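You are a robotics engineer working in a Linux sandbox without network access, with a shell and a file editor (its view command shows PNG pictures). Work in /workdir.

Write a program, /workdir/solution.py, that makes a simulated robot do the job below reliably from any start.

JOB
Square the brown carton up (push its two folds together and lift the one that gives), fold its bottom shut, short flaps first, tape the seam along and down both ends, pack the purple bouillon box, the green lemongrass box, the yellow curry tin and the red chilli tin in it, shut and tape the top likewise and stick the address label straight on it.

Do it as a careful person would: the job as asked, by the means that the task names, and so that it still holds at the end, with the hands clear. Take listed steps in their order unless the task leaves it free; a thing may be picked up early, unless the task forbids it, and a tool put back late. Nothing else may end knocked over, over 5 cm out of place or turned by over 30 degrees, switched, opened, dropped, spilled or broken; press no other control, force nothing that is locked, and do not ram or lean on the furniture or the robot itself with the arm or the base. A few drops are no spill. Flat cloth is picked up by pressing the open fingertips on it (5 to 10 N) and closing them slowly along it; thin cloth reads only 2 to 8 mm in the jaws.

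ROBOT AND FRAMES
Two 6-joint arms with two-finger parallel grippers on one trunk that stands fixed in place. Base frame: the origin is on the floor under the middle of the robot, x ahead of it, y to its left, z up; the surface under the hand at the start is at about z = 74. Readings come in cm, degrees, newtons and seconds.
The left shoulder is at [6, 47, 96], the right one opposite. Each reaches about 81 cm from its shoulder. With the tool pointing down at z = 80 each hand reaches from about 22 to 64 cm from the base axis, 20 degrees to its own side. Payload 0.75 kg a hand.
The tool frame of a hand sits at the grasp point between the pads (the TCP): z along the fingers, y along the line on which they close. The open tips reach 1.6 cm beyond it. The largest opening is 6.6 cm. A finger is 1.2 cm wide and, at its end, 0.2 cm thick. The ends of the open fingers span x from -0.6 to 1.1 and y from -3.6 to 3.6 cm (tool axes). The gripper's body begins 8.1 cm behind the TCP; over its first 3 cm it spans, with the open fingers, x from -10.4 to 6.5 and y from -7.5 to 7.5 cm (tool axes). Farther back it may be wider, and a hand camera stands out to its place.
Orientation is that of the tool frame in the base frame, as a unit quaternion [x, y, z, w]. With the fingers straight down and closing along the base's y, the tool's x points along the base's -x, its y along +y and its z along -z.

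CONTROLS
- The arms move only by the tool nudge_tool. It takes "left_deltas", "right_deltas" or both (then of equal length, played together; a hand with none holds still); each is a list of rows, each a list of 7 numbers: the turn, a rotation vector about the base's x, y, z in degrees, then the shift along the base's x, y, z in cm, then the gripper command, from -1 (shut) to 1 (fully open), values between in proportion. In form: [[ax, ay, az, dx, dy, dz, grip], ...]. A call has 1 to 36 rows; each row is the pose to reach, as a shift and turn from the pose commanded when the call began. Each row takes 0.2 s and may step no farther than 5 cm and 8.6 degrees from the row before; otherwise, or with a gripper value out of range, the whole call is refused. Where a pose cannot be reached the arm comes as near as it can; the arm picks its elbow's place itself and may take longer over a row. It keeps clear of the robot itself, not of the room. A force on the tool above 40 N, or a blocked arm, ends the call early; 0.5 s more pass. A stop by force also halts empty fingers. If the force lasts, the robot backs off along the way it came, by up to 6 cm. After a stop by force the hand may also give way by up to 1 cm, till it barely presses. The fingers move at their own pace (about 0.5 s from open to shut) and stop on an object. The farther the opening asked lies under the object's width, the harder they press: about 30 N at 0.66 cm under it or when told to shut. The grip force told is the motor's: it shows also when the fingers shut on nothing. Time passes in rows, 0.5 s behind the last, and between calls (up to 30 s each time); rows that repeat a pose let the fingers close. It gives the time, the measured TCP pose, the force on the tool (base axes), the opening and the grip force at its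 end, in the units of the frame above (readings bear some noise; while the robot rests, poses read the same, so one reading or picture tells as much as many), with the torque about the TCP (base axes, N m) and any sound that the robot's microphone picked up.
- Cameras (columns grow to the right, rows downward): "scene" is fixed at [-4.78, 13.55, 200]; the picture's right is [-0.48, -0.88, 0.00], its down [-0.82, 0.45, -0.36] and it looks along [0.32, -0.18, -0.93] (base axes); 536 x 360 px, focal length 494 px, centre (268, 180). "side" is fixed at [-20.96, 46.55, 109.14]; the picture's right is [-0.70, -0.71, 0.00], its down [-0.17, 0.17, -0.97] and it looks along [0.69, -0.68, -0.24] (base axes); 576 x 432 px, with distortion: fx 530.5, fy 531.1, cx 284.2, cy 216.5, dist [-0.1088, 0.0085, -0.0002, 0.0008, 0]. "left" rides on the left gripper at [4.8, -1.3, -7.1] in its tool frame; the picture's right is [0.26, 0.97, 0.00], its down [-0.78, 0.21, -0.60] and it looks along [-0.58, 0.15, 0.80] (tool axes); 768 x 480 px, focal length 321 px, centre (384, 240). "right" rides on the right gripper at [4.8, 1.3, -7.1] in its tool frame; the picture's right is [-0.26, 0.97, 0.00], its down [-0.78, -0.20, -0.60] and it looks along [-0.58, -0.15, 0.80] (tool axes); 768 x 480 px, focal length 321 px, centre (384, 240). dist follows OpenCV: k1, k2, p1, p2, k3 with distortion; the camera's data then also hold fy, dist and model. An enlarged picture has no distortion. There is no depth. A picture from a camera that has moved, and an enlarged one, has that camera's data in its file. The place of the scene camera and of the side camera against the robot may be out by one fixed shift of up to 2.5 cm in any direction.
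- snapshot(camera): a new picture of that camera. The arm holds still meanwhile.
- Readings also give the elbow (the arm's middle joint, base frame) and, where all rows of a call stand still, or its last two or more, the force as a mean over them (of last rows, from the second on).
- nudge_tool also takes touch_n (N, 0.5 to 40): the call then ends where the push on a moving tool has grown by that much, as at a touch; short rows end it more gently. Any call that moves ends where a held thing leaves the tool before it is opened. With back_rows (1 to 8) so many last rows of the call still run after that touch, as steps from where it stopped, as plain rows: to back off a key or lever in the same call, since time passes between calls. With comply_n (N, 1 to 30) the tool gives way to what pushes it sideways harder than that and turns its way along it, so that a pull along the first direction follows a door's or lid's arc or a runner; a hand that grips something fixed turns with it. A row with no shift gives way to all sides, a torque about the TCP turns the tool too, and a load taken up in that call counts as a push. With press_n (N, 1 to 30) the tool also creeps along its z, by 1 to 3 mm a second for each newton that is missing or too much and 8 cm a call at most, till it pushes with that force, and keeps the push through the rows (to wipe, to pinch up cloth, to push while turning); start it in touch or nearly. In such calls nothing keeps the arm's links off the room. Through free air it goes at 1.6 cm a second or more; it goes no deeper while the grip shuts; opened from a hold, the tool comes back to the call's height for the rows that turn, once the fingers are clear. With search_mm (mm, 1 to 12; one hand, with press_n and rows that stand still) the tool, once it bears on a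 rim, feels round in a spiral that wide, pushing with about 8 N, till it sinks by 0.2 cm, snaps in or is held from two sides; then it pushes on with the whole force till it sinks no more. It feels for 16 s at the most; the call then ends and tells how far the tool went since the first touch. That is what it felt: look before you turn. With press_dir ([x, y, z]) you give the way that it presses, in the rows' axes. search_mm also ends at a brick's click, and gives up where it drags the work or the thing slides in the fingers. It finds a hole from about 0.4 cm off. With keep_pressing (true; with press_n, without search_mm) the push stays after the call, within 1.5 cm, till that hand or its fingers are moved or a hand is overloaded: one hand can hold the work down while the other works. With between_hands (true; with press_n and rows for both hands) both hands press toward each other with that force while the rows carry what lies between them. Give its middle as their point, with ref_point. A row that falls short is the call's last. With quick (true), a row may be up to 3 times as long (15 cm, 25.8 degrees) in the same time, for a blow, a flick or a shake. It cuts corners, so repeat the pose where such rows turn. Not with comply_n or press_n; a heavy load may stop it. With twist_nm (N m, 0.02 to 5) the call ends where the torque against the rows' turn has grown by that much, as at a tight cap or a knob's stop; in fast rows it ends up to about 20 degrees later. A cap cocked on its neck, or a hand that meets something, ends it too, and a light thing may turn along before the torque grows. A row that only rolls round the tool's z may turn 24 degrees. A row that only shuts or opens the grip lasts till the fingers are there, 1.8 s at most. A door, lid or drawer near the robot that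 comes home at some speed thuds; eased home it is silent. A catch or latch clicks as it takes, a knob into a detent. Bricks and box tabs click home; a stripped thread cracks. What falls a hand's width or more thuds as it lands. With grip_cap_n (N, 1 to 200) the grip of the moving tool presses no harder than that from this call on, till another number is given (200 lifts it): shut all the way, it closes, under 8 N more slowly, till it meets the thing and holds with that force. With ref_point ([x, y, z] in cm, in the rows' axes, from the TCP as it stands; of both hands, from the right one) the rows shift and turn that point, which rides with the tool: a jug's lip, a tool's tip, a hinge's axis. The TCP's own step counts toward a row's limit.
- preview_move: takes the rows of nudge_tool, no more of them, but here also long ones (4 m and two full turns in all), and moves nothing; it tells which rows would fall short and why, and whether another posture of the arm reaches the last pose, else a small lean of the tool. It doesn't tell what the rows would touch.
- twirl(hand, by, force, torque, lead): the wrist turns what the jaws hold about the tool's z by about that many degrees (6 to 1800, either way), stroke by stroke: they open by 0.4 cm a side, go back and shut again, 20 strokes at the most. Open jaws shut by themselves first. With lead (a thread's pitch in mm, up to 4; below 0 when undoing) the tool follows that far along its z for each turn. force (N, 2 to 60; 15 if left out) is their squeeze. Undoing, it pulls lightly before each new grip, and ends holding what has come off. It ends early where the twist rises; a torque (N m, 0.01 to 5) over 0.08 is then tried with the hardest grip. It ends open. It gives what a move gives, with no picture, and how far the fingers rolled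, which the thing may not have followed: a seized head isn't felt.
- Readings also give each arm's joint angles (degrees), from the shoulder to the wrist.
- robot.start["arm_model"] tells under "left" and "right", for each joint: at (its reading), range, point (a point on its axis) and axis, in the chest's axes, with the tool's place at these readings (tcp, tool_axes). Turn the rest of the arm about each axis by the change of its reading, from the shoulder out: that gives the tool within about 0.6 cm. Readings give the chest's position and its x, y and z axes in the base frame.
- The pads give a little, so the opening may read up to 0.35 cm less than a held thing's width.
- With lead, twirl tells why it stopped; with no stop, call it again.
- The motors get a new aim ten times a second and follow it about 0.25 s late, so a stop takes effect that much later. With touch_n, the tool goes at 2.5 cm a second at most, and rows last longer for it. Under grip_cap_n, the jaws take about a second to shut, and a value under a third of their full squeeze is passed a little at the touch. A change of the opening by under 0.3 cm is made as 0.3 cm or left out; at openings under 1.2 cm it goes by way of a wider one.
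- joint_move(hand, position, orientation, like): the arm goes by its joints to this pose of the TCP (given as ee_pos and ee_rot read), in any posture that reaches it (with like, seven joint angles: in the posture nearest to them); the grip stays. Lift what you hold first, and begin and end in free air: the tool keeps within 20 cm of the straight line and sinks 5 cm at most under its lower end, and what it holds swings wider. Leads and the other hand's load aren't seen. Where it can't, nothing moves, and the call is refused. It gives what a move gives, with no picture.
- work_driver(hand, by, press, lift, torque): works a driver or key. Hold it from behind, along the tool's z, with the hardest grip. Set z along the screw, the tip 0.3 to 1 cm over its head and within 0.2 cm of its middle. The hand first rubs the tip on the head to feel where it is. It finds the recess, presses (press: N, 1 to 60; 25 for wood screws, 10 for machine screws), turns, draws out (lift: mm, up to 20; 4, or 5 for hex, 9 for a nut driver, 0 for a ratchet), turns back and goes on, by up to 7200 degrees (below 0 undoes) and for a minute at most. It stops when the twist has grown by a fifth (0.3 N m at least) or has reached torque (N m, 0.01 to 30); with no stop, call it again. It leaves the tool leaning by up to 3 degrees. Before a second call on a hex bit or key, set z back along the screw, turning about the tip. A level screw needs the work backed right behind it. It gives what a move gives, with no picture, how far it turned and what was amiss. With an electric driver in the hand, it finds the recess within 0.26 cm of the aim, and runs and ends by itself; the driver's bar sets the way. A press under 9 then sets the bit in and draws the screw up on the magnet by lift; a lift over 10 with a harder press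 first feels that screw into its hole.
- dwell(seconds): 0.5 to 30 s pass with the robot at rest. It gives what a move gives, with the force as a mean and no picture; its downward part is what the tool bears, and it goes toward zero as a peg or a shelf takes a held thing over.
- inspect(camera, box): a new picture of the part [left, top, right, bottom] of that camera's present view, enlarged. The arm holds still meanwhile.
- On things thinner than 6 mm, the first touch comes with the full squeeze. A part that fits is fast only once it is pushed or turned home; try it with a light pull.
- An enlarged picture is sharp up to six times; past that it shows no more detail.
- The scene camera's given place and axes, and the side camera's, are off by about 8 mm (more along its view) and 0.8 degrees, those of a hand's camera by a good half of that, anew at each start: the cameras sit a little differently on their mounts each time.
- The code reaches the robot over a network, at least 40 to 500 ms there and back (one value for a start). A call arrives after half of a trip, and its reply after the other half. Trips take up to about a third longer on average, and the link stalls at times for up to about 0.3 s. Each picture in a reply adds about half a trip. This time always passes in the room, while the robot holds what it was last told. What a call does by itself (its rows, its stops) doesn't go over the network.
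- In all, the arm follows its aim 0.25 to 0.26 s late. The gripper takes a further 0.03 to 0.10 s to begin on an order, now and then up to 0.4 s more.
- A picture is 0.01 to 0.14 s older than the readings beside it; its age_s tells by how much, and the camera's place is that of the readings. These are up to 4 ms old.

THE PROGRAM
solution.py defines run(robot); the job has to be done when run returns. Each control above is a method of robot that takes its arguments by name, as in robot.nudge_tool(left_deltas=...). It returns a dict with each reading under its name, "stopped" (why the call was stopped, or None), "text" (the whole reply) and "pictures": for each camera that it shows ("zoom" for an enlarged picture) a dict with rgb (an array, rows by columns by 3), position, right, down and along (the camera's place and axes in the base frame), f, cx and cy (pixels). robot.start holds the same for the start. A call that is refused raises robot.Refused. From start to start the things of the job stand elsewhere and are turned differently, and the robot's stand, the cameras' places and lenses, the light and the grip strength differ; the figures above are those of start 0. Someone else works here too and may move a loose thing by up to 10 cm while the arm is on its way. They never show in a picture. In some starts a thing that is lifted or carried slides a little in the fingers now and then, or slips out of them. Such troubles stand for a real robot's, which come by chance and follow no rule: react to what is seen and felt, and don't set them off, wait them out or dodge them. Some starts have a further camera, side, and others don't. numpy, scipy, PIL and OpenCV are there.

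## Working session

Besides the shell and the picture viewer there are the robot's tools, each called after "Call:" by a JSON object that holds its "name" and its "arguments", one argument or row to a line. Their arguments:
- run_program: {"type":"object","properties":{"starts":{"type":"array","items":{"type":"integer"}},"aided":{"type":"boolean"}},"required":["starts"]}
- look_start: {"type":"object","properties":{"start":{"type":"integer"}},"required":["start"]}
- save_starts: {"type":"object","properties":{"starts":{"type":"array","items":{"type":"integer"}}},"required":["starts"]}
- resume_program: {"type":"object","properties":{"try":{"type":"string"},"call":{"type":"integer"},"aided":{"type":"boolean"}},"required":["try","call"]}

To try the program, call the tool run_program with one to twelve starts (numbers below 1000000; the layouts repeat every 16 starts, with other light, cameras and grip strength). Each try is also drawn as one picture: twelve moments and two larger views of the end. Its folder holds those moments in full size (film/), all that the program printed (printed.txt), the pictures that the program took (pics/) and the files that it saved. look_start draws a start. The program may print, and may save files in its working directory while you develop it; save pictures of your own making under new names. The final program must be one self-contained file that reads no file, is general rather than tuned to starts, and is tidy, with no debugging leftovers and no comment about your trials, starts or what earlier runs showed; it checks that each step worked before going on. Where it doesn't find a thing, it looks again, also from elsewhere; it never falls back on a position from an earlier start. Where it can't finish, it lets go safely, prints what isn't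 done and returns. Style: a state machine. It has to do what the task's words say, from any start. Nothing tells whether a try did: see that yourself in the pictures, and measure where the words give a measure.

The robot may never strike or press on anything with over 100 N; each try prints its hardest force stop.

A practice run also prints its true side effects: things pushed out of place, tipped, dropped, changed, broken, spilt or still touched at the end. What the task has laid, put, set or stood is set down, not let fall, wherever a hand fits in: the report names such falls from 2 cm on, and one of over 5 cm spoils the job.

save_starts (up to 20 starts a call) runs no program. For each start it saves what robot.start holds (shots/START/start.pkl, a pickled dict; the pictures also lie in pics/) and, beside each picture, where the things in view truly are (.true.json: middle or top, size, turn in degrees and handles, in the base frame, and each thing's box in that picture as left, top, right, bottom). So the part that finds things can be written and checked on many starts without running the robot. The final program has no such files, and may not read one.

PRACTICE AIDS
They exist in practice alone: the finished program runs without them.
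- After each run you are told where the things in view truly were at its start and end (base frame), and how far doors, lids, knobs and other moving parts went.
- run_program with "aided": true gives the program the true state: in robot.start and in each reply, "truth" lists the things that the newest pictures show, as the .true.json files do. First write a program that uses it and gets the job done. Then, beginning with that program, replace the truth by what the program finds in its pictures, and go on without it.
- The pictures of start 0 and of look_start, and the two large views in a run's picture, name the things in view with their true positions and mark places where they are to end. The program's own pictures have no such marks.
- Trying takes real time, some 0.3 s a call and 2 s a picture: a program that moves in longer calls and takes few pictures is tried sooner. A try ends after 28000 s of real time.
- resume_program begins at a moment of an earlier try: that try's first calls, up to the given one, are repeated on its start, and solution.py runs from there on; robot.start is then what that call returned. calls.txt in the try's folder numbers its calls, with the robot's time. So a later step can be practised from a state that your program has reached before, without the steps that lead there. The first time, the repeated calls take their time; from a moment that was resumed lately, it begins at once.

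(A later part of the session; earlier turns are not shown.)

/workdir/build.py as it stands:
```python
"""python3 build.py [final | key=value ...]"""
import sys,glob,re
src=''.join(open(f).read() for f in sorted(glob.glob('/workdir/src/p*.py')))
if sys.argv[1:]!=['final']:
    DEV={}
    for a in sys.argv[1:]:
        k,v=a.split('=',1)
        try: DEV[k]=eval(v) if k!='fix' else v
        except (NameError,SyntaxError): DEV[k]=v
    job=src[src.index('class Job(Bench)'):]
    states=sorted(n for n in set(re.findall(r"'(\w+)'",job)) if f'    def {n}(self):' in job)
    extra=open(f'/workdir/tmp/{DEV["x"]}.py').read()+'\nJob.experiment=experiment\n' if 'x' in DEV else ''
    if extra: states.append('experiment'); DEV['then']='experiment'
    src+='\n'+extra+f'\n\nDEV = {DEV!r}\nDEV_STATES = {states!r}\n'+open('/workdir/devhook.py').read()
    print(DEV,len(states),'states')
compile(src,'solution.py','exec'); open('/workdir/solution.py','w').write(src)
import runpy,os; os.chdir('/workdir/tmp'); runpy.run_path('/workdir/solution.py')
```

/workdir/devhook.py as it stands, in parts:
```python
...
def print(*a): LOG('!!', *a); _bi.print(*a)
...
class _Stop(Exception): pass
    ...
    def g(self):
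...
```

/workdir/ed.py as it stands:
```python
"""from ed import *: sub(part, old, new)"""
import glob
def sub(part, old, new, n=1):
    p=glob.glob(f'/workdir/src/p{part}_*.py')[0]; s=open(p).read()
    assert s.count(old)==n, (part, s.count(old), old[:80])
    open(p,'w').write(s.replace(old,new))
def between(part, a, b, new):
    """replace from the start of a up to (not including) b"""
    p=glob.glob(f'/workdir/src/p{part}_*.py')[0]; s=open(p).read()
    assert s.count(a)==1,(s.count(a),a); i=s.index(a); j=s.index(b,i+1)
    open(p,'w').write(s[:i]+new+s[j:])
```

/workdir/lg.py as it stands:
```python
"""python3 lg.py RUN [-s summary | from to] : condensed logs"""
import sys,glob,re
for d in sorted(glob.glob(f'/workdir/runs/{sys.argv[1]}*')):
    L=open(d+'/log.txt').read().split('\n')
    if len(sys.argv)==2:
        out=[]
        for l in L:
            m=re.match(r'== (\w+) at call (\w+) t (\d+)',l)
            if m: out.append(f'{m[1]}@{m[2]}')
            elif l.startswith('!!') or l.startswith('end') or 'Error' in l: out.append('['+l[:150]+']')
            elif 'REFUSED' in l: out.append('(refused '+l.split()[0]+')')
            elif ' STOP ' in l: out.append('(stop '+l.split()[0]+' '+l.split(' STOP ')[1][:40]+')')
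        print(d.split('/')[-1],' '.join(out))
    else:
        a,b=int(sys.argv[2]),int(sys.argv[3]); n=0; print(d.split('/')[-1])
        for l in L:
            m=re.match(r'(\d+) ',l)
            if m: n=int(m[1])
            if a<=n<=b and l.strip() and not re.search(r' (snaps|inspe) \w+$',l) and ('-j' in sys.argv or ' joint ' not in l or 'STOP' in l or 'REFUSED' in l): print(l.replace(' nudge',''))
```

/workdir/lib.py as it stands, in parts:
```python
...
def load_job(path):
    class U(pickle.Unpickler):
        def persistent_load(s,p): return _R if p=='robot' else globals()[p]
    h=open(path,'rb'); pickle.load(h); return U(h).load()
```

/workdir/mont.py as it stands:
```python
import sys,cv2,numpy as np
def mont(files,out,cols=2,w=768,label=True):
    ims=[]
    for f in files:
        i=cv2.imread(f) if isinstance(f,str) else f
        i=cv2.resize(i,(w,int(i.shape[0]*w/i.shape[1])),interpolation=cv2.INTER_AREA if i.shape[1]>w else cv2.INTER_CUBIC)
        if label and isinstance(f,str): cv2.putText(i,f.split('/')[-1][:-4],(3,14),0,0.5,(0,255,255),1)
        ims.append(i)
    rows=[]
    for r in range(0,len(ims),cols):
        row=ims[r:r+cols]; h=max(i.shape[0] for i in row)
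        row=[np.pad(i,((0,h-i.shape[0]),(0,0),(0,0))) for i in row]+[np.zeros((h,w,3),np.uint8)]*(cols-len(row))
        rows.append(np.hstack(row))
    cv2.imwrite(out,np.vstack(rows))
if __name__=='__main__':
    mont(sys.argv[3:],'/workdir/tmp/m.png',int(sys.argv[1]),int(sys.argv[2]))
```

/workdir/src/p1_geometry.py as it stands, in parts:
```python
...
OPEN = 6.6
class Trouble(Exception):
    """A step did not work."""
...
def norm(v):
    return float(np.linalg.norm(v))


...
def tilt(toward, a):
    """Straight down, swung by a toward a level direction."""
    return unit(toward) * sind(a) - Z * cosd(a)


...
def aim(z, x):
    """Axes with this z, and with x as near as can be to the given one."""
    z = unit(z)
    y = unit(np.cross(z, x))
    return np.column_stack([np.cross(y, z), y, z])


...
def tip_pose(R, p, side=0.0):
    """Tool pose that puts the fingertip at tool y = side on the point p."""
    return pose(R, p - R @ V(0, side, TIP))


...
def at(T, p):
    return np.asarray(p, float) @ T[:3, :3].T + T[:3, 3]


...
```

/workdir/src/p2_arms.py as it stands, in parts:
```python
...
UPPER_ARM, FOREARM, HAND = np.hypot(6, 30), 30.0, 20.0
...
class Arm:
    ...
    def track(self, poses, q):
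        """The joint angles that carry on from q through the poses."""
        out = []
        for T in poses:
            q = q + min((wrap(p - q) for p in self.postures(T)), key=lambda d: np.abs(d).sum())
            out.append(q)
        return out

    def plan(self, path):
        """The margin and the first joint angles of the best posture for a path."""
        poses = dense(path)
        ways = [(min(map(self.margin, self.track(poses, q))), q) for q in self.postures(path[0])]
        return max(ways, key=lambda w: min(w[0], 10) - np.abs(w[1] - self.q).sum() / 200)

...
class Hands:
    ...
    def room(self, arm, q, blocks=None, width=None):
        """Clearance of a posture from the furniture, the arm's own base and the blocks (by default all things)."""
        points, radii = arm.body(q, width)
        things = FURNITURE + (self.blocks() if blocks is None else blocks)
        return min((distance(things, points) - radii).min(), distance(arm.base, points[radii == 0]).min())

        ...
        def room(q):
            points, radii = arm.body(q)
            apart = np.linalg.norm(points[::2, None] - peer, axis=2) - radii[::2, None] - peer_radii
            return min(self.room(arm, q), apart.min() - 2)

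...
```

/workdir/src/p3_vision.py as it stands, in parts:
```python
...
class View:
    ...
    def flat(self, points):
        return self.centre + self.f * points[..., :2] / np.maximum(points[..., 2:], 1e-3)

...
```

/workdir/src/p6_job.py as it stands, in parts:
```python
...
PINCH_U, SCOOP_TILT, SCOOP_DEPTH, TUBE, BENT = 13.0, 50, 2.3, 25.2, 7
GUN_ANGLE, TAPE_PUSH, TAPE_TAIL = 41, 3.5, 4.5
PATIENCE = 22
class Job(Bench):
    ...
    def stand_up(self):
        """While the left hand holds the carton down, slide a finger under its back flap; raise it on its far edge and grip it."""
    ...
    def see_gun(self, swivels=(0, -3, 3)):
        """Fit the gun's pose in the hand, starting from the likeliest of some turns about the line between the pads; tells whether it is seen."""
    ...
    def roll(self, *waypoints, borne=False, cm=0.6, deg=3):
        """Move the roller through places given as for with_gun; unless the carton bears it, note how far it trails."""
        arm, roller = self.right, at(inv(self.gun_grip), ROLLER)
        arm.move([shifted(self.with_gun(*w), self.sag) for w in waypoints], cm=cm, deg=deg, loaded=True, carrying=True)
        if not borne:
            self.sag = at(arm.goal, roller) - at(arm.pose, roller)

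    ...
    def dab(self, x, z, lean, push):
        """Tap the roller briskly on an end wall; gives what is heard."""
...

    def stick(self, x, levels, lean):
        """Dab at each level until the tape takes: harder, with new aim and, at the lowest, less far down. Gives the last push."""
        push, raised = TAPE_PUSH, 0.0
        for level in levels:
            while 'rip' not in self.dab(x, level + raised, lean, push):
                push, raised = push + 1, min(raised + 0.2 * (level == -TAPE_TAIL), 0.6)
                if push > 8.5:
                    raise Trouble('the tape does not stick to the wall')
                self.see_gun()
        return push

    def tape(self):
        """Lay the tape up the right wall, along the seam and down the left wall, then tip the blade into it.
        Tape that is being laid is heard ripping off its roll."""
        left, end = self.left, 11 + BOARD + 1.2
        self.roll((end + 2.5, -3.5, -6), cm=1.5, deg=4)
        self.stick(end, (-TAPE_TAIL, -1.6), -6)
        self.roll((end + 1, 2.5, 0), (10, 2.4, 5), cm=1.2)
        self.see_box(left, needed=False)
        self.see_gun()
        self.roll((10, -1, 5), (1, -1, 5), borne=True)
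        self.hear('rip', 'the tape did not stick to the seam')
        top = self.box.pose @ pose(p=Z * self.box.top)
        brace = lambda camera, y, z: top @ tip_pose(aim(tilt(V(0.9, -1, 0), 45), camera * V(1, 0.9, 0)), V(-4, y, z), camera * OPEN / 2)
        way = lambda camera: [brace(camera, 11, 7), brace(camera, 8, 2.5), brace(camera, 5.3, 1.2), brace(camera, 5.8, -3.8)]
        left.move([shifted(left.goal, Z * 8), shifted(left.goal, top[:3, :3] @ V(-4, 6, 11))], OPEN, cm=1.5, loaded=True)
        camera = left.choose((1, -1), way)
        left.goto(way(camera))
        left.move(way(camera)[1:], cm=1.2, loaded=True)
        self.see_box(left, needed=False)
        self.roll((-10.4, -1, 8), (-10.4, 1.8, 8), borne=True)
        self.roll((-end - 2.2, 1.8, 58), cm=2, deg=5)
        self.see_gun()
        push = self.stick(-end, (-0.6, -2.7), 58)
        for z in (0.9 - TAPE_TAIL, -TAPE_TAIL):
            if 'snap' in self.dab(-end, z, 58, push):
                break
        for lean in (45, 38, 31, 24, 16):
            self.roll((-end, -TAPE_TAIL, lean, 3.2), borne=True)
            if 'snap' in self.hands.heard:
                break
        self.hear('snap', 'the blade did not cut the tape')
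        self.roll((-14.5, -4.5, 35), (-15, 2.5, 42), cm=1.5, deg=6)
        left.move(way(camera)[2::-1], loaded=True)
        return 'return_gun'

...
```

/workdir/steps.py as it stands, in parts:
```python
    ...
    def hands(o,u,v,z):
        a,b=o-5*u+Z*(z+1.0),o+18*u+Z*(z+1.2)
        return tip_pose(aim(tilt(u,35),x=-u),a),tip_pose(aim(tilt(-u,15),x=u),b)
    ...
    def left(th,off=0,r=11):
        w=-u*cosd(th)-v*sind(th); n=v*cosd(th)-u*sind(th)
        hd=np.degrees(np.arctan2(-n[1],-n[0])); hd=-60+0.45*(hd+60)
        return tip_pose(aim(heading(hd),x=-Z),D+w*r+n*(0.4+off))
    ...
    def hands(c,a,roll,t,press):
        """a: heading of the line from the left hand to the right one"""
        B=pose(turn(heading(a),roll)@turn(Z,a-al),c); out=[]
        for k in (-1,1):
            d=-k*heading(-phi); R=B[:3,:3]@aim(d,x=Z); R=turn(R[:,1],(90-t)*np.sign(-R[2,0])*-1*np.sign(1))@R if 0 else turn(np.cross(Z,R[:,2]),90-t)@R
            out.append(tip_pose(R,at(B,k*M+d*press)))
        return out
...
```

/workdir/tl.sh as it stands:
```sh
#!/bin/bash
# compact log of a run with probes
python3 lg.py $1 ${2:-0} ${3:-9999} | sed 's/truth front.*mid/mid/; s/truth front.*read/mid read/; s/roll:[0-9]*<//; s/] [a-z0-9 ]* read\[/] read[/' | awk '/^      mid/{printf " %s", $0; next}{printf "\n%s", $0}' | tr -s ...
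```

```bash
cd /workdir && ./tl.sh 114_start51 0 9999 200 | sed -n 9,90p; cd runs/114_start51; python3 ../../mont.py 3 660 $(ls f*_0[01][0-9]_1.jpg | tail -6)
```

```text
== tape at call 619 t 1203 cpu 1
622 1207s tape:1761 R6 tip[58.1 -27.1 99.2] lag[0.2 0.2 0.9] a2 F[-3 -0 -3] w2.19 M[7 -11 -13] mid read[15.1 -0.3 -3.8]
624 1209s tape:1762 R2 tip[57.9 -26.4 98.7] lag[0.3 0.1 0.8] a1 F[-0 -0 -1] w2.19 M[-15 13 9] mid read[14.5 0. -4.3]
626 1211s tape:1762 R2 tip[56.4 -25.1 98.8] lag[-0.4 1.5 0.6] a2 F[13 0 -3] w2.19 M[-21 -51 22] | heard: rip mid read[12. 0. -4.2]
628 1214s tape:1762 R3 tip[58.1 -26.7 98.5] lag[0.2 0.3 0.8] a2 F[-9 -1 -5] w2.19 M[7 13 0] mid read[14.7 -0. -4.5]
630 1216s tape:1762 R3 tip[58.1 -26.7 101.5] lag[0.1 0.3 0.7] a1 F[2 0 -9] w2.19 M[25 -3 -15] mid read[14.9 -0. -1.5]
632 1218s tape:1762 R2 tip[56.1 -24.8 101.7] lag[-0.3 1.4 0.6] a3 F[13 -0 -4] w2.21 M[-11 -67 11] | heard: rip mid read[11.7 0. -1.3]
634 1221s tape:1762 R3 tip[57.9 -26.5 101.3] lag[0.2 0.3 1 ] a1 F[-7 -2 -6] w2.19 M[7 15 0] mid read[14.4 -0. -1.7]
636 1225s tape:1763 R11 tip[51.6 -20.7 106.1] lag[0.3 0.1 0.6] a1 F[10 4 -1] w2.19 M[-12 28 7] mid read[9.7 0.1 2.5]
 fit 639_003 card share 0.63 n 229 x[42.4 -14.9 -42.9 93.8 90. 90. 90. 90. 90. 90. 89.9 90. ] sd 0.06 mid[42.3 -14.7 79.2] b90 f90 l91 r93 sq87
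 fit 641_004 tape share 0.42 n 82 x[0.1 0. 0. 0.8 0.5 0.6] sd 0.25 roll [53.6 -24.8 98. ] roller [49.7 -21.5 87.1] | gun [52.2, -23.2, 101.7] -47.0 t89
642 1235s tape:1766 R22 tip[45.4 -15 104.7] lag[0.1 0.3 -1.3] a2 F[6 3 6] w2.19 M[-14 10 2] | heard: rip, rip, rip, rip mid read[1.5 0.9 0.9]
644 1239s tape:1771 L13 tip[39.8 -3.9 92.4] lag[0 0 -0.1] a0 F[4 -8 -3] w6.59 mid read[1.5 0.9 0.9]
647 1246s tape:1774 L13 tip[43.7 -6.8 81.8] lag[-0.2 1.1 -3.2] a3 F[-11 13 22] w6.59 mid read[1.4 0.9 1. ]
 fit 650_005 card share 0.66 n 193 x[42.7 -15.4 -42.9 93.7 90. 90. 90. 90. 90. 90. 89.9 90. ] sd 0.04 mid[42.6 -15.1 79.2] b90 f90 l91 r93 sq87
651 1255s tape:1776 R26 tip[36.4 -7 106 ] lag[0.2 0.3 0.1] a1 F[1 0 -8] w2.19 M[27 12 8] | heard: rip, rip, rip mid read[-10.3 0.2 2.3]
653 1260s tape:1777 R12 tip[22.3 6.1 98 ] lag[0.5 -0 1.1] a2 F[2 -11 -4] w2.19 M[-0 56 16] mid read[-14.8 0.1 1.3]
 fit 656_006 tape share 0.66 n 53 x[-0.1 0.2 -0.1 -0.6 1.9 0.1] sd 0.31 roll [27.4 -1.3 96.5] roller [31.2 -5.5 85.8] | gun [24.6, 1.6, 97.2] -47.0 t86
657 1264s tape:1779 R3 tip[23.1 5.4 96.8] lag[0.2 0.2 1 ] a2 F[-1 11 -7] w2.19 M[-8 38 -18] mid read[-13.9 -0.1 0.1]
659 1266s tape:1779 R2 tip[24.4 4.5 96.9] lag[1.6 -0.4 0.5] a2 F[-4 15 -4] w2.19 M[-16 52 -28] mid read[-11.9 0.6 0.7]
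661 1268s tape:1779 R3 tip[22.6 6.2 96.5] lag[0.4 -0.1 0.9] a1 F[2 -11 -3] w2.19 M[11 37 26] mid read[-14.9 0.4 -0.3]
 fit 664_007 tape share 0.65 n 55 x[0. 0.2 -0. -0.7 0.7 0.2] sd 0.31 roll [27.8 -1. 94.7] roller [31.7 -5. 84.1] | gun [25.0, 1.8, 95.5] -45.0 t87
665 1273s tape:1779 R2 tip[22.7 6 96.5] lag[0.4 0.1 1.1] a1 F[-1 13 -6] w2.19 M[-12 30 -25] mid read[-14.7 0.1 -0.4]
667 1275s tape:1779 R2 tip[25.7 4 97.4] lag[1 -0.3 0.5] a1 F[-0 11 -6] w2.21 M[-7 24 -1] mid read[-10.4 1.1 1.4]
669 1278s tape:1779 R4 tip[23 5.7 96.8] lag[0.2 0.1 1 ] a1 F[0 -9 -5] w2.19 M[12 41 20] mid read[-14.2 0.4 0. ]
 fit 672_008 tape share 0.70 n 60 x[0.2 0.2 0.1 -0.8 0.8 0.1] sd 0.30 roll [28.2 -1.6 94.9] roller [32.3 -5.7 84.3] | gun [25.5, 1.3, 96.0] -45.0 t87
673 1282s tape:1779 R2 tip[23.1 5.7 96.9] lag[0.2 0.2 1.1] a2 F[-1 9 -5] w2.19 M[-9 42 -15] mid read[-14.2 -0. -0.3]
675 1284s tape:1779 R2 tip[27.1 3.5 97.1] lag[-0.2 0.2 1.1] a2 F[-1 13 -8] w2.19 M[-5 32 -25] mid read[-8.8 1. 1.1]
677 1286s tape:1779 R4 tip[22.8 6.1 97.2] lag[0.3 0 1 ] a1 F[0 -11 -4] w2.19 M[13 36 28] mid read[-14.6 0.4 0. ]
 fit 680_009 tape share 0.66 n 58 x[-0. 0.2 -0.1 -0.7 0.3 0.1] sd 0.30 roll [27.9 -1.1 95. ] roller [32. -5.1 84.4] | gun [25.3, 1.8, 96.3] -44.0 t88
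681 1290s tape:1779 R2 tip[22.9 6.1 97.2] lag[0.4 -0 1.2] a2 F[0 12 -6] w2.19 M[-6 50 5] mid read[-14.8 0.1 -0.2]
683 1293s tape:1779 R3 tip[27.6 2.7 97.4] lag[-0.1 0.4 1 ] a2 F[-0 12 -8] w2.19 M[-8 31 -25] | heard: snap mid read[-7.9 0.8 1.4]
685 1296s tape:1779 R4 tip[23.2 5.7 97.4] lag[0.3 0.1 1 ] a1 F[1 -9 -4] w2.19 M[11 36 21] mid read[-14.2 0.1 0. ]
 fit 688_010 tape share 0.70 n 77 x[0.2 0.2 0.1 0.2 0.2 -1.9] sd 0.30 roll [28.3 -1.7 95.3] roller [32.6 -6. 84.9] | gun [25.7, 1.3, 96.6] -44.0 t89
689 1300s tape:1779 R2 tip[23.2 5.7 97.4] lag[0.3 0.2 1.1] a1 F[0 2 -6] w2.19 M[5 30 5] mid read[-14.1 -0. -0. ]
691 1302s tape:1779 R3 tip[27.7 3.1 97.5] lag[-0 0.3 1 ] a2 F[-2 11 -7] w2.19 M[-9 31 -24] mid read[-7.8 1.1 1.6]
693 1305s tape:1779 R4 tip[22.9 6 97.5] lag[0.4 0.1 0.9] a1 F[1 -10 -3] w2.19 M[9 41 27] mid read[-14.6 0.2 -0.1]
 fit 696_011 tape share 0.53 n 56 x[0.1 0.2 -0.1 -0.3 -0.3 -0.9] sd 0.32 roll [27.9 -1.3 95.1] roller [32.1 -5.3 84.6] | gun [25.3, 1.7, 96.5] -43.0 t90
697 1309s tape:1779 R2 tip[23.1 6 97.5] lag[0.3 0.1 1 ] a1 F[1 -7 -2] w2.19 M[-4 38 3] mid read[-14.5 0.1 -0.1]
699 1312s tape:1779 R3 tip[28.3 2.7 97.7] lag[-0.1 0.3 0.9] a2 F[0 12 -7] w2.19 M[-4 33 -24] mid read[-7. 1. 1.7]
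701 1314s tape:1779 R4 tip[22.9 5.8 97.6] lag[0.4 0.1 0.9] a1 F[0 -11 -4] w2.19 M[16 37 23] mid read[-14.5 -0.1 -0.1]
 tape:1779 stick:1753 mid[ 43. -15.3 79.2] b90 f90 l91 r93 sq88
!! tape the tape does not stick to the wall
stopped
end t 1314 cpu 3
```

View /workdir/tmp/m.png

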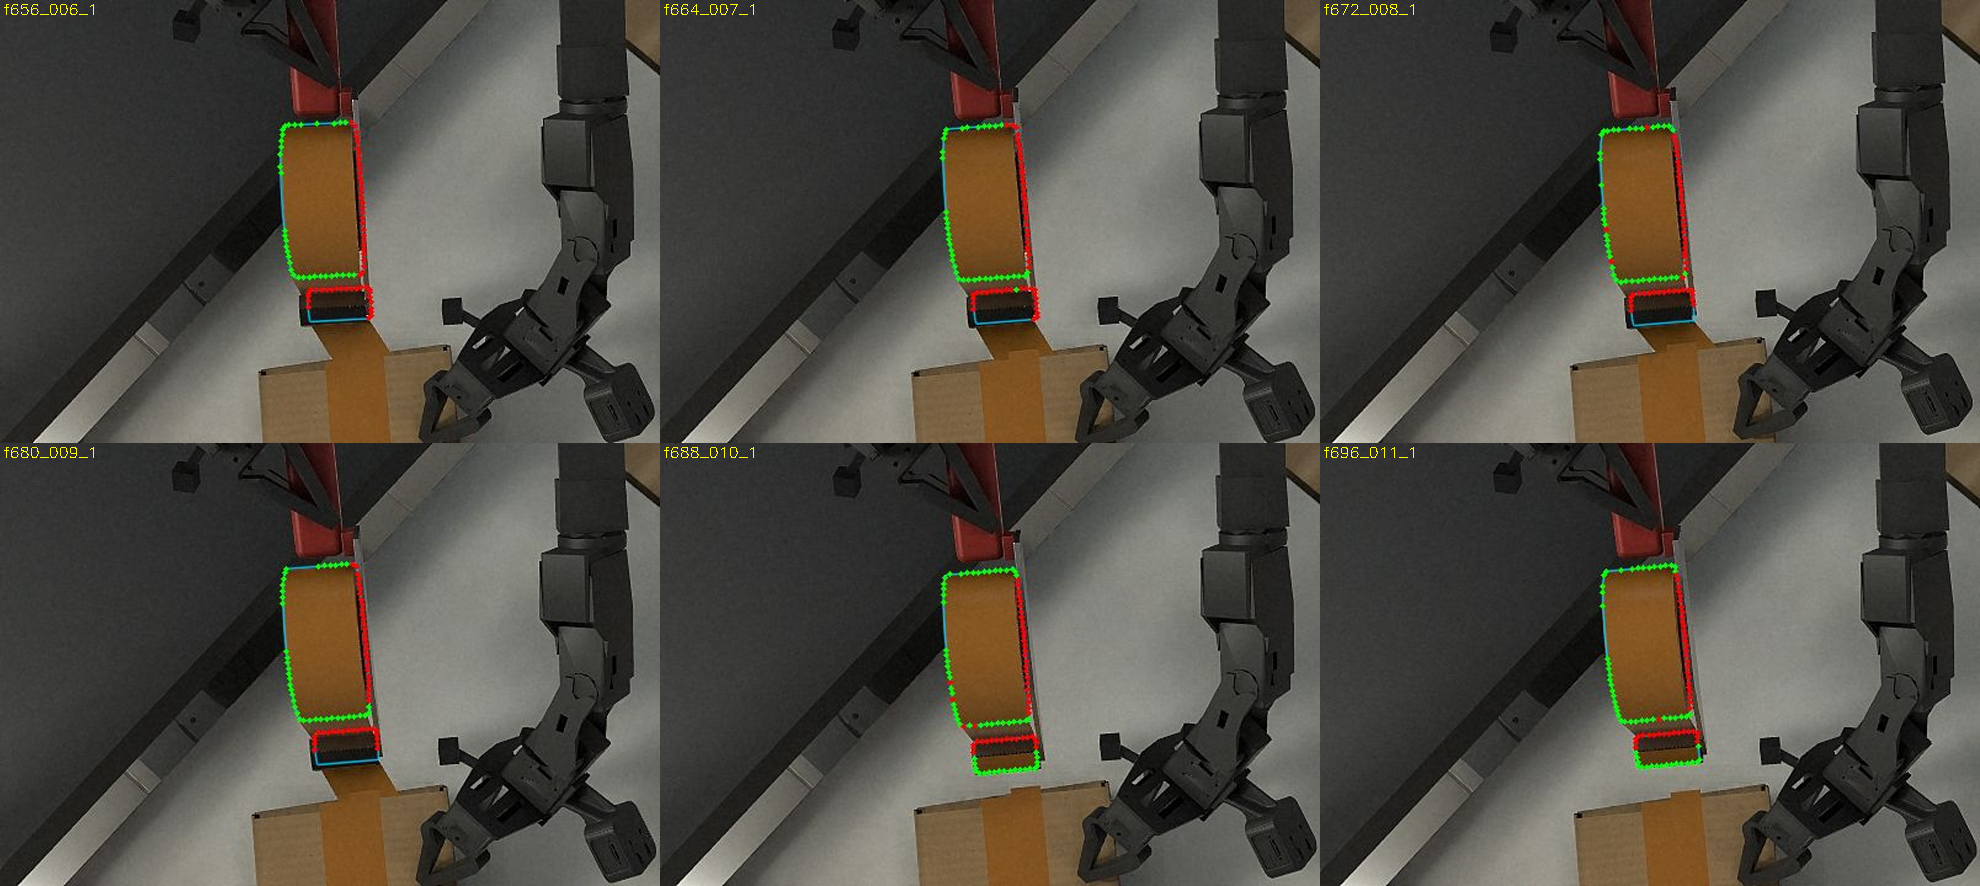

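```bash
cd /workdir && python3 - <<'EOF'
from ed import *
between(6,'    def stick(self','    def tape(self):','''    def stick(self, x, levels, lean):
        """Dab at each level; where the tape is not heard to take, again with new aim, harder and nearer to the tail's middle."""
        push, taken = TAPE_PUSH, False
        for level, tries in zip(levels, (6, 3, 1)):
            for k in range(tries):
                if k:
                    self.see_gun()
                if 'rip' in self.dab(x, level + np.clip(-3.4 - level, -0.2 * k, 0.2 * k), lean, push + k):
                    push, taken = push + k, True
                    break
            if not taken:
                raise Trouble('the tape does not stick to the wall')

''')
sub(6,"self.stick(end, (-TAPE_TAIL, -1.6), -6)","self.stick(end, (-4.5, -1.7), -6)")
between(6,"        push = self.stick(-end","        for lean in (45","        self.stick(-end, (-1.4, -3.2, -4.2), 58)\n")
sub(6,"self.roll((-end, -TAPE_TAIL, lean, 3.2)","self.roll((-end, -4.4, lean, 3.2)")
sub(6,"GUN_ANGLE, TAPE_PUSH, TAPE_TAIL = 41, 3.5, 4.5","GUN_ANGLE, TAPE_PUSH = 41, 3.5")
EOF
python3 build.py stop=stick_label troubles=0 "probe=('tape',)" src=105_start51 call=615 state=hang_gun "fix=job.box.known={0,1,2,3};job.box.flaps[:]=90"
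```

```text
{'stop': 'stick_label', 'troubles': 0, 'probe': ('tape',), 'src': '105_start51', 'call': 615, 'state': 'hang_gun', 'fix': 'job.box.known={0,1,2,3};job.box.flaps[:]=90'} 19 states
```

Call:
{"name": "resume_program", "arguments": {
  "try": "105_start51",
  "call": 615,
  "aided": true
}}

```text
start 51: the program ran to its end; ended at 1359 s after 96 calls; force stops 0; side effects: none; picture: runs/115_start51/film.png
truly, at the start (base frame, cm): brown carton middle [37.2, -6.6, 74.2], turned -88.0 degrees; purple bouillon box middle [46.4, 21.8, 75.6], turned 165.0 degrees; brown carton inside top [32.7, -6.7, 81.8], turned -88.0 degrees; green lemongrass box middle [31.7, 21.8, 75.7], turned -159.0 degrees; yellow curry tin middle [35.4, 10.9, 75.9], turned 41.0 degrees; red chilli tin middle [56.0, -1.8, 75.8], turned 156.0 degrees; address label middle [58.0, 18.8, 81.5], turned -80.0 degrees; blue toothpick holder middle [26.2, 38.5, 76.9], turned -90.0 degrees; black pepper shaker middle [33.4, 41.5, 76.8], turned -90.0 degrees; brown carton left bottom flap middle [28.6, -3.3, 74.8], turned to 0.0 degrees (shut 90.0, open 0.0); brown carton front bottom flap middle [28.3, -6.8, 74.2], turned to 0.0 degrees (shut 90.0, open 0.0); brown carton back bottom flap middle [28.8, -21.8, 75.1], turned to 0.0 degrees (shut 90.0, open 0.0); label feeder middle [60.5, 19.2, 77.7], turned -80.0 degrees; brown carton left wall middle [37.1, -3.0, 74.8], turned to 2.0 degrees (shut 90.0, open 0.0); brown carton back wall middle [37.7, -21.5, 75.1], turned to 178.0 degrees (shut 90.0, open 0.0); small sherry glass middle [26.2, 45.5, 76.8], turned -90.0 degrees
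truly, at the end (base frame, cm): brown carton middle [47.7, -8.9, 79.2], turned -43.0 degrees; address label middle [58.0, 18.8, 81.5], turned -80.0 degrees; wooden leg middle [36.1, -69.4, 78.0], turned -90.0 degrees; wooden leg middle [36.1, -63.8, 78.0], turned -90.0 degrees; wooden leg middle [36.1, -75.0, 78.0], turned -90.0 degrees; wooden leg middle [36.1, -58.2, 78.0], turned -90.0 degrees; green dip pot middle [26.2, 62.2, 75.8], turned -90.0 degrees; thumb nut middle [29.1, -67.5, 74.6], turned -90.0 degrees; thumb nut middle [29.1, -61.9, 74.6], turned -90.0 degrees; snuffer lid middle [27.1, -75.4, 75.1], turned -90.0 degrees; broth cup lid middle [33.4, 58.0, 75.4], turned -90.0 degrees; thumb nut middle [35.6, -80.7, 74.6], turned -90.0 degrees; thumb nut middle [29.1, -56.3, 74.6], turned -90.0 degrees; yellow dip pot middle [26.2, 53.5, 75.8], turned -90.0 degrees; brass flame cover middle [28.1, -83.8, 74.9], turned -90.0 degrees; white salt shaker middle [33.4, 49.0, 76.8], turned -90.0 degrees
truly, parts that move: brown carton left bottom flap turns from 90 (shut) to 0 (open) degrees: 0 at the start, 0 to 89.7 on the way, 89.7 at the end; brown carton front bottom flap turns from 90 (shut) to 0 (open) degrees: 0 at the start, 0 to 90 on the way, 90 at the end; brown carton back bottom flap turns from 90 (shut) to 0 (open) degrees: 0 at the start, 0 to 90 on the way, 90 at the end; brown carton left wall turns from 90 (shut) to 0 (open) degrees: 2 at the start, 2 to 87.5 on the way, 87.5 at the end; brown carton back wall turns from 90 (shut) to 0 (open) degrees: 178 at the start, 92.5 to 178 on the way, 92.5 at the end; brown carton left top flap turns from 90 (shut) to 0 (open) degrees: 90.7 at the start, 90.2 to 90.7 on the way, 90.2 at the end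; brown carton front top flap turns from 90 (shut) to 0 (open) degrees: 90.4 at the start, 90.3 to 90.4 on the way, 90.3 at the end; brown carton back top flap turns from 90 (shut) to 0 (open) degrees: 90.4 at the start, 90.3 to 90.4 on the way, 90.3 at the end
```

```bash
cd /workdir && ./tl.sh 115_start51 0 9999 170 | sed -n 9,90p | grep -v 'lay_gun'; cd runs/115_start51; python3 ../../mont.py 3 660 $(ls f*_cov.jpg)
```

```text
== tape at call 619 t 1203 cpu 1
622 1206s tape:1763 R5 tip[58.1 -26.8 99.4] lag[0.3 -0.1 1 ] a1 F[-3 -0 -3] w2.19 M[1 -3 -5] mid read[14.9 -0.2 -3.6]
624 1209s tape:1764 R2 tip[58 -26.4 98.8] lag[0.3 -0.1 0.8] a2 F[0 -0 -1] w2.19 M[-14 13 8] mid read[14.6 0. -4.3]
626 1211s tape:1764 R2 tip[56.4 -25.2 98.8] lag[-0.4 1.4 0.5] a3 F[13 0 -3] w2.19 M[-22 -56 25] mid read[12.1 -0.1 -4.1]
628 1214s tape:1764 R3 tip[58.1 -26.8 98.5] lag[0.3 0.2 0.9] a2 F[-8 -2 -5] w2.19 M[-4 25 10] mid read[14.7 -0.1 -4.6]
 fit 631_003 tape share 0.45 n 98 x[0. -0. 0.2 1.9 0.9 1.1] sd 0.20 roll [58.7 -29.9 89.6] roller [53.4 -25.2 79.9] | gun [58.0, -28.8, 93.9] 150.0 t89
632 1217s tape:1764 R2 tip[58 -26.8 98.9] lag[0.2 0.2 0.8] a1 F[-9 -1 -6] w2.19 M[12 -18 -15] mid read[14.9 -0. -4.3]
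634 1220s tape:1764 R2 tip[56 -24.9 99.1] lag[-0.5 1.7 0.7] a3 F[14 -1 -4] w2.27 M[-14 -66 21] | heard: rip mid read[11.3 -0. -3.9]
636 1222s tape:1764 R4 tip[57.6 -26.5 99 ] lag[0.4 0.1 0.8] a2 F[-9 -2 -6] w2.19 M[14 7 -7] mid read[14.3 -0.1 -4.2]
638 1225s tape:1764 R3 tip[57.7 -26.4 101.5] lag[0.3 0 0.9] a1 F[3 1 -8] w2.19 M[26 2 -11] mid read[14.2 -0. -1.7]
640 1227s tape:1764 R2 tip[56.2 -24.9 101.9] lag[-0.4 1.5 0.6] a3 F[15 0 -3] w2.24 M[-18 -65 19] | heard: rip mid read[11.5 0.1 -1.1]
642 1230s tape:1764 R4 tip[58.1 -26.7 101.5] lag[0.2 0.2 1 ] a1 F[-9 -1 -7] w2.19 M[20 2 -15] mid read[14.9 0. -1.8]
644 1234s tape:1765 R11 tip[51.8 -20.8 106.4] lag[0.3 -0.1 0.6] a1 F[10 4 -1] w2.19 M[-16 26 6] mid read[9.9 0.2 2.6]
 fit 647_004 card share 0.60 n 208 x[42.4 -14.8 -43. 93.8 90. 90. 90. 90. 90. 90. 89.9 90. ] sd 0.07 mid[42.2 -14.7 79.2] b90 f90 l91 r93 sq87
 fit 649_005 tape share 0.47 n 91 x[0.1 0. -0.1 -1.2 -0.7 -0.9] sd 0.23 roll [53.8 -24.7 98.1] roller [49.9 -21.4 87.3] | gun [52.4, -23.3, 101.8] -41.0 t90
650 1244s tape:1768 R22 tip[45.5 -15.2 104.9] lag[-0.1 0.4 -1.4] a2 F[4 3 6] w2.19 M[-6 -1 3] | heard: rip, rip, rip, rip mid read[1.9 0.9 1. ]
652 1248s tape:1773 L13 tip[39.7 -4 92.6] lag[0.1 0.1 -0.2] a0 F[4 -8 -2] w6.59 mid read[1.9 0.9 1. ]
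655 1256s tape:1776 L13 tip[43.7 -6.7 81.9] lag[-0.3 1.1 -3.2] a3 F[-9 12 23] w6.59 mid read[1.7 0.9 1. ]
 fit 658_006 card share 0.68 n 209 x[42.7 -15.3 -43.1 93.7 90. 90. 90. 90. 90. 90. 89.9 90. ] sd 0.04 mid[42.6 -15. 79.2] b90 f90 l91 r93 sq87
659 1265s tape:1778 R26 tip[36.3 -7.2 106.3] lag[0.3 0.3 -0.1] a1 F[-0 -1 -8] w2.19 M[25 16 9] | heard: rip, rip, rip, rip mid read[-10.2 0.1 2.5]
661 1269s tape:1779 R12 tip[22.4 6 98 ] lag[0.4 0 1.2] a2 F[1 -11 -4] w2.19 M[-7 57 13] mid read[-14.6 0. 1.2]
 fit 664_007 tape share 0.57 n 51 x[0.2 0.1 -0.4 -2.8 3.6 -2.8] sd 0.31 roll [27.3 -1.8 96.5] roller [30.6 -6.5 85.9] | gun [24.8, 1.4, 96.9] -47.0 t88
665 1273s tape:1781 R3 tip[23 5.9 96.2] lag[0.3 0.2 1 ] a1 F[-2 1 -1] w2.19 M[-8 32 -23] mid read[-14.1 -0.2 -0.6]
667 1276s tape:1781 R2 tip[24.7 4.7 95.9] lag[1.5 -0.3 1 ] a2 F[-4 14 -6] w2.30 M[-20 65 -28] | heard: rip mid read[-11.7 0.5 -0.5]
669 1278s tape:1781 R3 tip[23 6.5 95.8] lag[0.3 0 1 ] a1 F[1 -10 -3] w2.30 M[10 36 18] mid read[-14.6 0.5 -1.1]
671 1280s tape:1781 R3 tip[22.9 6.2 94.2] lag[0.3 0.3 0.8] a1 F[-0 1 -2] w2.30 M[3 23 -26] mid read[-14.4 0.1 -2.6]
673 1283s tape:1781 R2 tip[25 4.6 93.8] lag[1.1 -0.2 1.1] a3 F[-4 14 -8] w2.32 M[-19 82 -27] | heard: rip mid read[-11.5 0.4 -2.8]
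675 1285s tape:1781 R3 tip[22.7 6.4 93.9] lag[0.5 0 1 ] a1 F[1 -10 -3] w2.32 M[12 32 14] mid read[-14.8 0.2 -3. ]
677 1288s tape:1781 R2 tip[22.7 6.3 93 ] lag[0.4 0.2 0.9] a1 F[-0 1 -1] w2.32 M[1 22 -20] mid read[-14.6 0. -3.8]
679 1290s tape:1781 R2 tip[25.1 4.2 93 ] lag[1.1 0 1 ] a3 F[-4 14 -8] w2.35 M[-16 80 -27] | heard: snap, rip mid read[-11.3 0.3 -3.6]
681 1292s tape:1781 R3 tip[22.8 6.2 93.1] lag[0.4 0.2 0.9] a1 F[1 -9 -2] w2.35 M[13 45 26] mid read[-14.5 0.1 -3.8]
683 1297s tape:1783 R14 tip[27.4 2.4 96.1] lag[1 -0.2 0.6] a1 F[-2 11 -7] w2.35 M[-3 40 -17] mid read[-10.9 0.5 -3.2]
685 1300s tape:1783 R6 tip[28.9 1.1 97.4] lag[0.9 -0.3 0.6] a2 F[-1 12 -6] w2.35 M[2 33 -16] | heard: snap mid read[-11. 0.5 -3.3]
687 1304s tape:1787 R8 tip[25.8 3.9 103.2] lag[0.1 -0.1 1 ] a2 F[0 -9 -5] w2.35 M[4 52 18] mid read[-14.9 0.3 2.6]
689 1307s tape:1788 L6 tip[46.9 -1.8 89.2] lag[0.1 0.1 0.2] a0 F[0 -0 -5] w6.59 mid read[-14.9 0.3 2.6]
== return_gun at call 689 t 1307 cpu 2
 fit 700_008 red share 0.91 n 124 x[39.4 -42.9 -5.2] sd 0.05
== check_tape at call 698 t 1337 cpu 2
 fit 701_009 card share 0.87 n 201 x[42.9 -15. -42.4 92.5 90. 90. 90. 90. 90. 90. 89.9 90. ] sd 0.04
 truth front[47.7 -8.9 79.2] yaw -43.0 tilt 90 
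 coverage 1.0
703 1342s check_tape:1823 L1 tip[32.9 68.9 104.9] lag[0.1 0.2 0 ] a0 F[2 1 -1] w6.59 R1 tip[32.6 -69.3 104.5] lag[0 -0.1 -0.3] a1 F[3 -3 3] w6.59 M[5 8 -2]
 coverage 1.0
 coverage 1.0
== stick_label at call 711 t 1359 cpu 3
stopped
end t 1359 cpu 3
```

```bash
cd /workdir && ls runs | tail -2 && grep -n "def stick\b\|def stick(\|def dab" src/p6_job.py && cd runs/115_start51 && python3 ../../mont.py 3 600 $(ls f*_cov.jpg); cd /workdir; grep '^!!\|^==\|STOP' runs/105_start55/log.txt | cut -c1-200 | head -30; grep '^!!\|^==\|STOP' runs/105_start61/log.txt | cut -c1-260 | head -50
```

```text
114_start51
115_start51
512:    def dab(self, x, z, lean, push):
521:    def stick(self, x, levels, lean):
== survey at call None t 0 cpu 0
== calibrate at call 2 t 6 cpu 1
== take_stock at call 61 t 94 cpu 5
== make_room at call 61 t 94 cpu 5
== make_room at call 95 t 136 cpu 12
== make_room at call 121 t 171 cpu 13
== make_room at call 137 t 189 cpu 14
== make_room at call 155 t 208 cpu 15
== make_room at call 173 t 227 cpu 16
== stand_up at call 173 t 227 cpu 17
!! stand_up: no place to hold the carton down
== make_room at call 191 t 245 cpu 17
== stand_up at call 191 t 245 cpu 17
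!! stand_up: no place to hold the carton down
== make_room at call 207 t 262 cpu 18
== stand_up at call 207 t 262 cpu 18
!! stand_up: no place to hold the carton down
== make_room at call 223 t 278 cpu 18
== stand_up at call 223 t 278 cpu 19
!! stand_up: no place to hold the carton down
== make_room at call 239 t 295 cpu 19
== stand_up at call 239 t 295 cpu 20
!! stand_up: no place to hold the carton down
== make_room at call 255 t 312 cpu 20
== stand_up at call 255 t 312 cpu 21
!! stand_up: no place to hold the carton down
== make_room at call 272 t 330 cpu 21
!! Not done: square the carton, fold its bottom, tape its bottom, pack the goods, fold its top, tape its top, stick the label on.
== survey at call None t 0 cpu 0
== calibrate at call 2 t 5 cpu 1
== take_stock at call 63 t 111 cpu 5
== make_room at call 63 t 111 cpu 5
== make_room at call 99 t 166 cpu 14
== make_room at call 123 t 207 cpu 20
== make_room at call 138 t 228 cpu 21
== stand_up at call 138 t 228 cpu 22
162 262s stand_up:1435 nudge R2 tip[36.7 -32.6 76.7] lag[0 -0.1 -0.6] a1 F[-5 -1 9] w6.46 STOP stopped in row 2 (right hand): the force on the tool passed its limit at 41 N (the readings are from after the stop); the commanded pose is now the measured one
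!! stand_up: stopped in row 2 (right hand): the force on the tool passed its limit at 41 N (the readings are from after the stop); the commanded pose is now the measured one
== make_room at call 172 t 280 cpu 22
== stand_up at call 172 t 280 cpu 23
!! stand_up: the back flap is not between the fingers
== make_room at call 206 t 342 cpu 24
== make_room at call 222 t 363 cpu 25
== make_room at call 240 t 386 cpu 26
== stand_up at call 240 t 386 cpu 26
== square at call 275 t 452 cpu 27
== short_flaps at call 293 t 504 cpu 27
336 580s short_flaps:1577 nudge L4 tip[32.9 -9.8 91.5] lag[0.1 1.5 -4.8] a6 F[-0 1 2] w2.45 STOP stopped in row 2 (right hand): the held thing left the tool; the commanded pose is now the measured one
!! short_flaps: a short flap does not stay down
== short_flaps at call 355 t 615 cpu 32
== long_flaps at call 384 t 674 cpu 34
== fetch_gun at call 406 t 714 cpu 35
== hang_gun at call 417 t 739 cpu 35
== tape at call 421 t 745 cpu 36
== return_gun at call 446 t 808 cpu 36
== check_tape at call 454 t 839 cpu 37
!! check_tape: the tape does not cover the seam and both ends
== hold_shut at call 470 t 861 cpu 37
== fetch_gun at call 475 t 871 cpu 38
485 891s fetch_gun:1677 nudge R36 tip[43.5 -52.5 115.8] lag[0.3 2.4 -0.4] a43 F[6 -1 5] w0.00 | heard: thud STOP stopped in row 31 (right hand): the held thing left the tool; the commanded pose is now the measured one
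!! fetch_gun: stopped in row 31 (right hand): the held thing left the tool; the commanded pose is now the measured one
!! while letting go: the gun has slipped from the hand
== hold_shut at call 494 t 906 cpu 38
== fetch_gun at call 499 t 916 cpu 39
!! fetch_gun: did not find the tape gun
== hold_shut at call 520 t 945 cpu 40
== fetch_gun at call 525 t 956 cpu 40
!! fetch_gun: did not find the tape gun
== hold_shut at call 546 t 985 cpu 41
== fetch_gun at call 551 t 995 cpu 41
!! fetch_gun: did not find the tape gun
== hold_shut at call 572 t 1025 cpu 42
== fetch_gun at call 577 t 1035 cpu 42
!! fetch_gun did not find the tape gun
```

View /workdir/tmp/m.png

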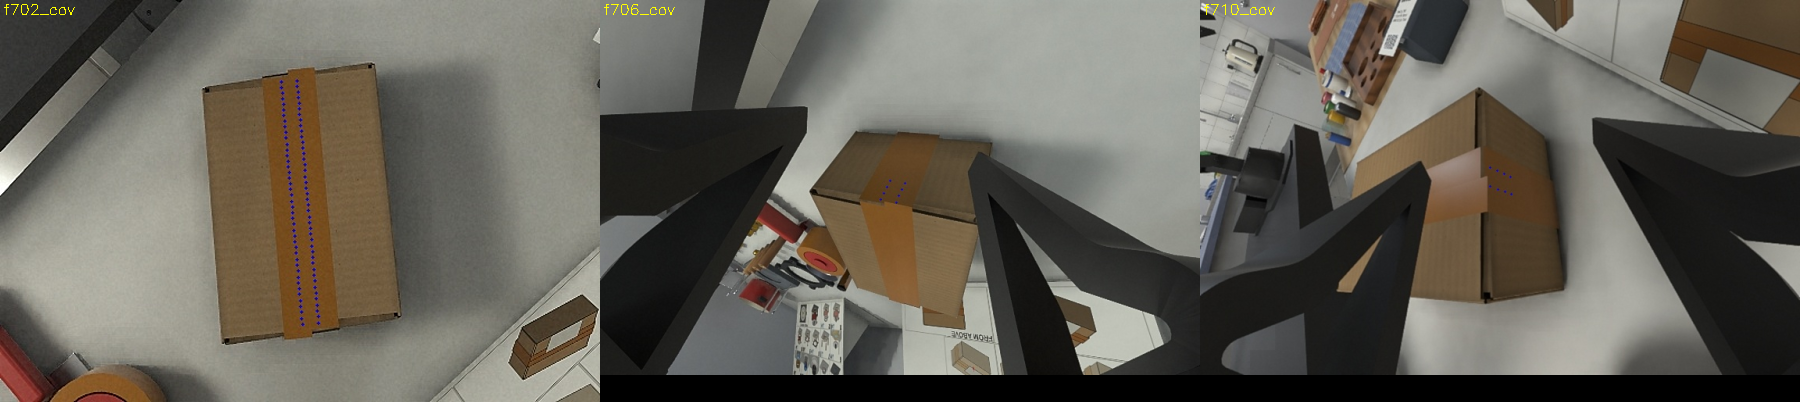

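```bash
cd /workdir && cat lib.py | head -50; PYTHONPATH=.:$PYTHONPATH python3 - <<'EOF'
from lib import *
import glob
p=sorted(glob.glob('runs/105_start55/job_*stand_up.pkl'))[-1]
job=load_job(p)
print(job.flat.place,[ (g.name,g.place) for g in job.goods], job.label.place, job.gun.place)
T=job.flat.pose
for x, y in ((3, -2), (1, -3), (-1, -4), (-3, -4)):
    p = at(T, (x, y, 1.2))
    for lean in (25, 35, 44):
        path = [tip_pose(aim(tilt((p - job.left.shoulder) * (1, 1, 0), lean), -Z), p + Z * z) for z in (7, 0)]
        m,q=job.left.plan(path)
        reach=max(norm(A[:3, 3] - HAND * A[:3, 2] - job.left.shoulder) for A in path)
        qs=job.left.track(path,q)
        print(x,y,lean,p,round(m,1),round(reach,1),{n:round(min(job.hands.room(job.left,z,b,OPEN) for z in qs),1) for n,b in job.hands.obstacles.items() if n!='carton'})
EOF
ls runs/105_start55/f*trouble_scene* | head -2
```

```text
"""exec the parts into one namespace: from lib import *"""
import glob,os,sys,pickle,json,time
for _f in sorted(glob.glob('/workdir/src/p*.py')): exec(compile(open(_f).read(),_f,'exec'),globals())
np.set_printoptions(precision=2,suppress=True,linewidth=170)
def load_pic(path):
    p=json.load(open(path.replace('.png','.json'))); p={k:(np.array(v,float) if isinstance(v,list) else v) for k,v in p.items()}
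    p['rgb']=cv2.imread(path)[...,::-1].copy(); return p
def drawn(view,solids,colour=None):
    im=np.ascontiguousarray(view.rgb[...,::-1]); S=view.local(np.array(solids))
    for uv,W in view.outlines(S).values(): cv2.polylines(im,[np.round(uv*8).astype(np.int32)],True,(255,200,0),1,cv2.LINE_AA,3)
    r=colour and view.rim(S)
    if r:
        st=np.maximum(r[4],.9); f,g,h=find_edges(view.tint(colour),view.hidden(colour),r[2],r[3]*st[:,None],5); hit=g&(np.abs(f*st/r[4])<2.5)
        for p,a,b in zip(r[2],hit,h):
            if a or not b: cv2.circle(im,tuple(np.round(p).astype(int).tolist()),2,(0,255,0) if a else (0,0,255),-1)
    return im
class _R:
    start={}; Refused=KeyError
def load_job(path):
    class U(pickle.Unpickler):
        def persistent_load(s,p): return _R if p=='robot' else globals()[p]
    h=open(path,'rb'); pickle.load(h); return U(h).load()
[  52.25  -14.94 -109.41] [('purple bouillon box', array([27.82, -0.23, 30.66])), ('green lemongrass box', array([ 26.92,  12.13, 124.66])), ('yellow curry tin', array([43.85,  4.44,  0.  ])), ('red chilli tin', array([44.59, 13.13, -0.  ]))] [55.92  8.14 23.77] [ 42.08 -50.63  -3.7 ]
3 -2 25 [ 49.37 -17.11  75.2 ] -9.5 68.5 {'green lemongrass box': np.float64(1.1), 'red chilli tin': np.float64(1.1), 'address label': np.float64(1.1), 'tape gun': np.float64(1.1), 'purple bouillon box': np.float64(1.1), 'yellow curry tin': np.float64(1.1)}
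3 -2 35 [ 49.37 -17.11  75.2 ] -9.8 65.1 {'green lemongrass box': np.float64(1.1), 'red chilli tin': np.float64(1.1), 'address label': np.float64(1.1), 'tape gun': np.float64(1.1), 'purple bouillon box': np.float64(1.1), 'yellow curry tin': np.float64(1.1)}
3 -2 44 [ 49.37 -17.11  75.2 ] -11.9 62.6 {'green lemongrass box': np.float64(1.0), 'red chilli tin': np.float64(1.0), 'address label': np.float64(1.0), 'tape gun': np.float64(1.0), 'purple bouillon box': np.float64(1.0), 'yellow curry tin': np.float64(1.0)}
1 -3 25 [ 49.09 -14.89  75.2 ] -9.5 66.5 {'green lemongrass box': np.float64(1.1), 'red chilli tin': np.float64(1.1), 'address label': np.float64(1.1), 'tape gun': np.float64(1.1), 'purple bouillon box': np.float64(1.1), 'yellow curry tin': np.float64(1.1)}
1 -3 35 [ 49.09 -14.89  75.2 ] -9.9 63.1 {'green lemongrass box': np.float64(1.0), 'red chilli tin': np.float64(1.0), 'address label': np.float64(1.0), 'tape gun': np.float64(1.0), 'purple bouillon box': np.float64(1.0), 'yellow curry tin': np.float64(1.0)}
1 -3 44 [ 49.09 -14.89  75.2 ] -12.0 60.6 {'green lemongrass box': np.float64(0.8), 'red chilli tin': np.float64(0.8), 'address label': np.float64(0.8), 'tape gun': np.float64(0.8), 'purple bouillon box': np.float64(0.8), 'yellow curry tin': np.float64(0.8)}
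-1 -4 25 [ 48.81 -12.67  75.2 ] -9.5 64.6 {'green lemongrass box': np.float64(1.0), 'red chilli tin': np.float64(1.0), 'address label': np.float64(1.0), 'tape gun': np.float64(1.0), 'purple bouillon box': np.float64(1.0), 'yellow curry tin': np.float64(1.0)}
-1 -4 35 [ 48.81 -12.67  75.2 ] -10.0 61.2 {'green lemongrass box': np.float64(0.9), 'red chilli tin': np.float64(0.9), 'address label': np.float64(0.9), 'tape gun': np.float64(0.9), 'purple bouillon box': np.float64(0.9), 'yellow curry tin': np.float64(0.9)}
-1 -4 44 [ 48.81 -12.67  75.2 ] 0.7 58.7 {'green lemongrass box': np.float64(0.8), 'red chilli tin': np.float64(0.8), 'address label': np.float64(0.8), 'tape gun': np.float64(0.8), 'purple bouillon box': np.float64(0.8), 'yellow curry tin': np.float64(0.8)}
-3 -4 25 [ 49.47 -10.78  75.2 ] -9.5 63.4 {'green lemongrass box': np.float64(1.0), 'red chilli tin': np.float64(1.0), 'address label': np.float64(1.0), 'tape gun': np.float64(1.0), 'purple bouillon box': np.float64(1.0), 'yellow curry tin': np.float64(1.0)}
-3 -4 35 [ 49.47 -10.78  75.2 ] -3.6 60.0 {'green lemongrass box': np.float64(0.9), 'red chilli tin': np.float64(0.9), 'address label': np.float64(0.9), 'tape gun': np.float64(0.9), 'purple bouillon box': np.float64(0.9), 'yellow curry tin': np.float64(0.9)}
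-3 -4 44 [ 49.47 -10.78  75.2 ] 4.3 57.5 {'green lemongrass box': np.float64(0.8), 'red chilli tin': np.float64(0.8), 'address label': np.float64(0.8), 'tape gun': np.float64(0.8), 'purple bouillon box': np.float64(0.8), 'yellow curry tin': np.float64(0.8)}
runs/105_start55/f185_trouble_scene.jpg
runs/105_start55/f201_trouble_scene.jpg
```

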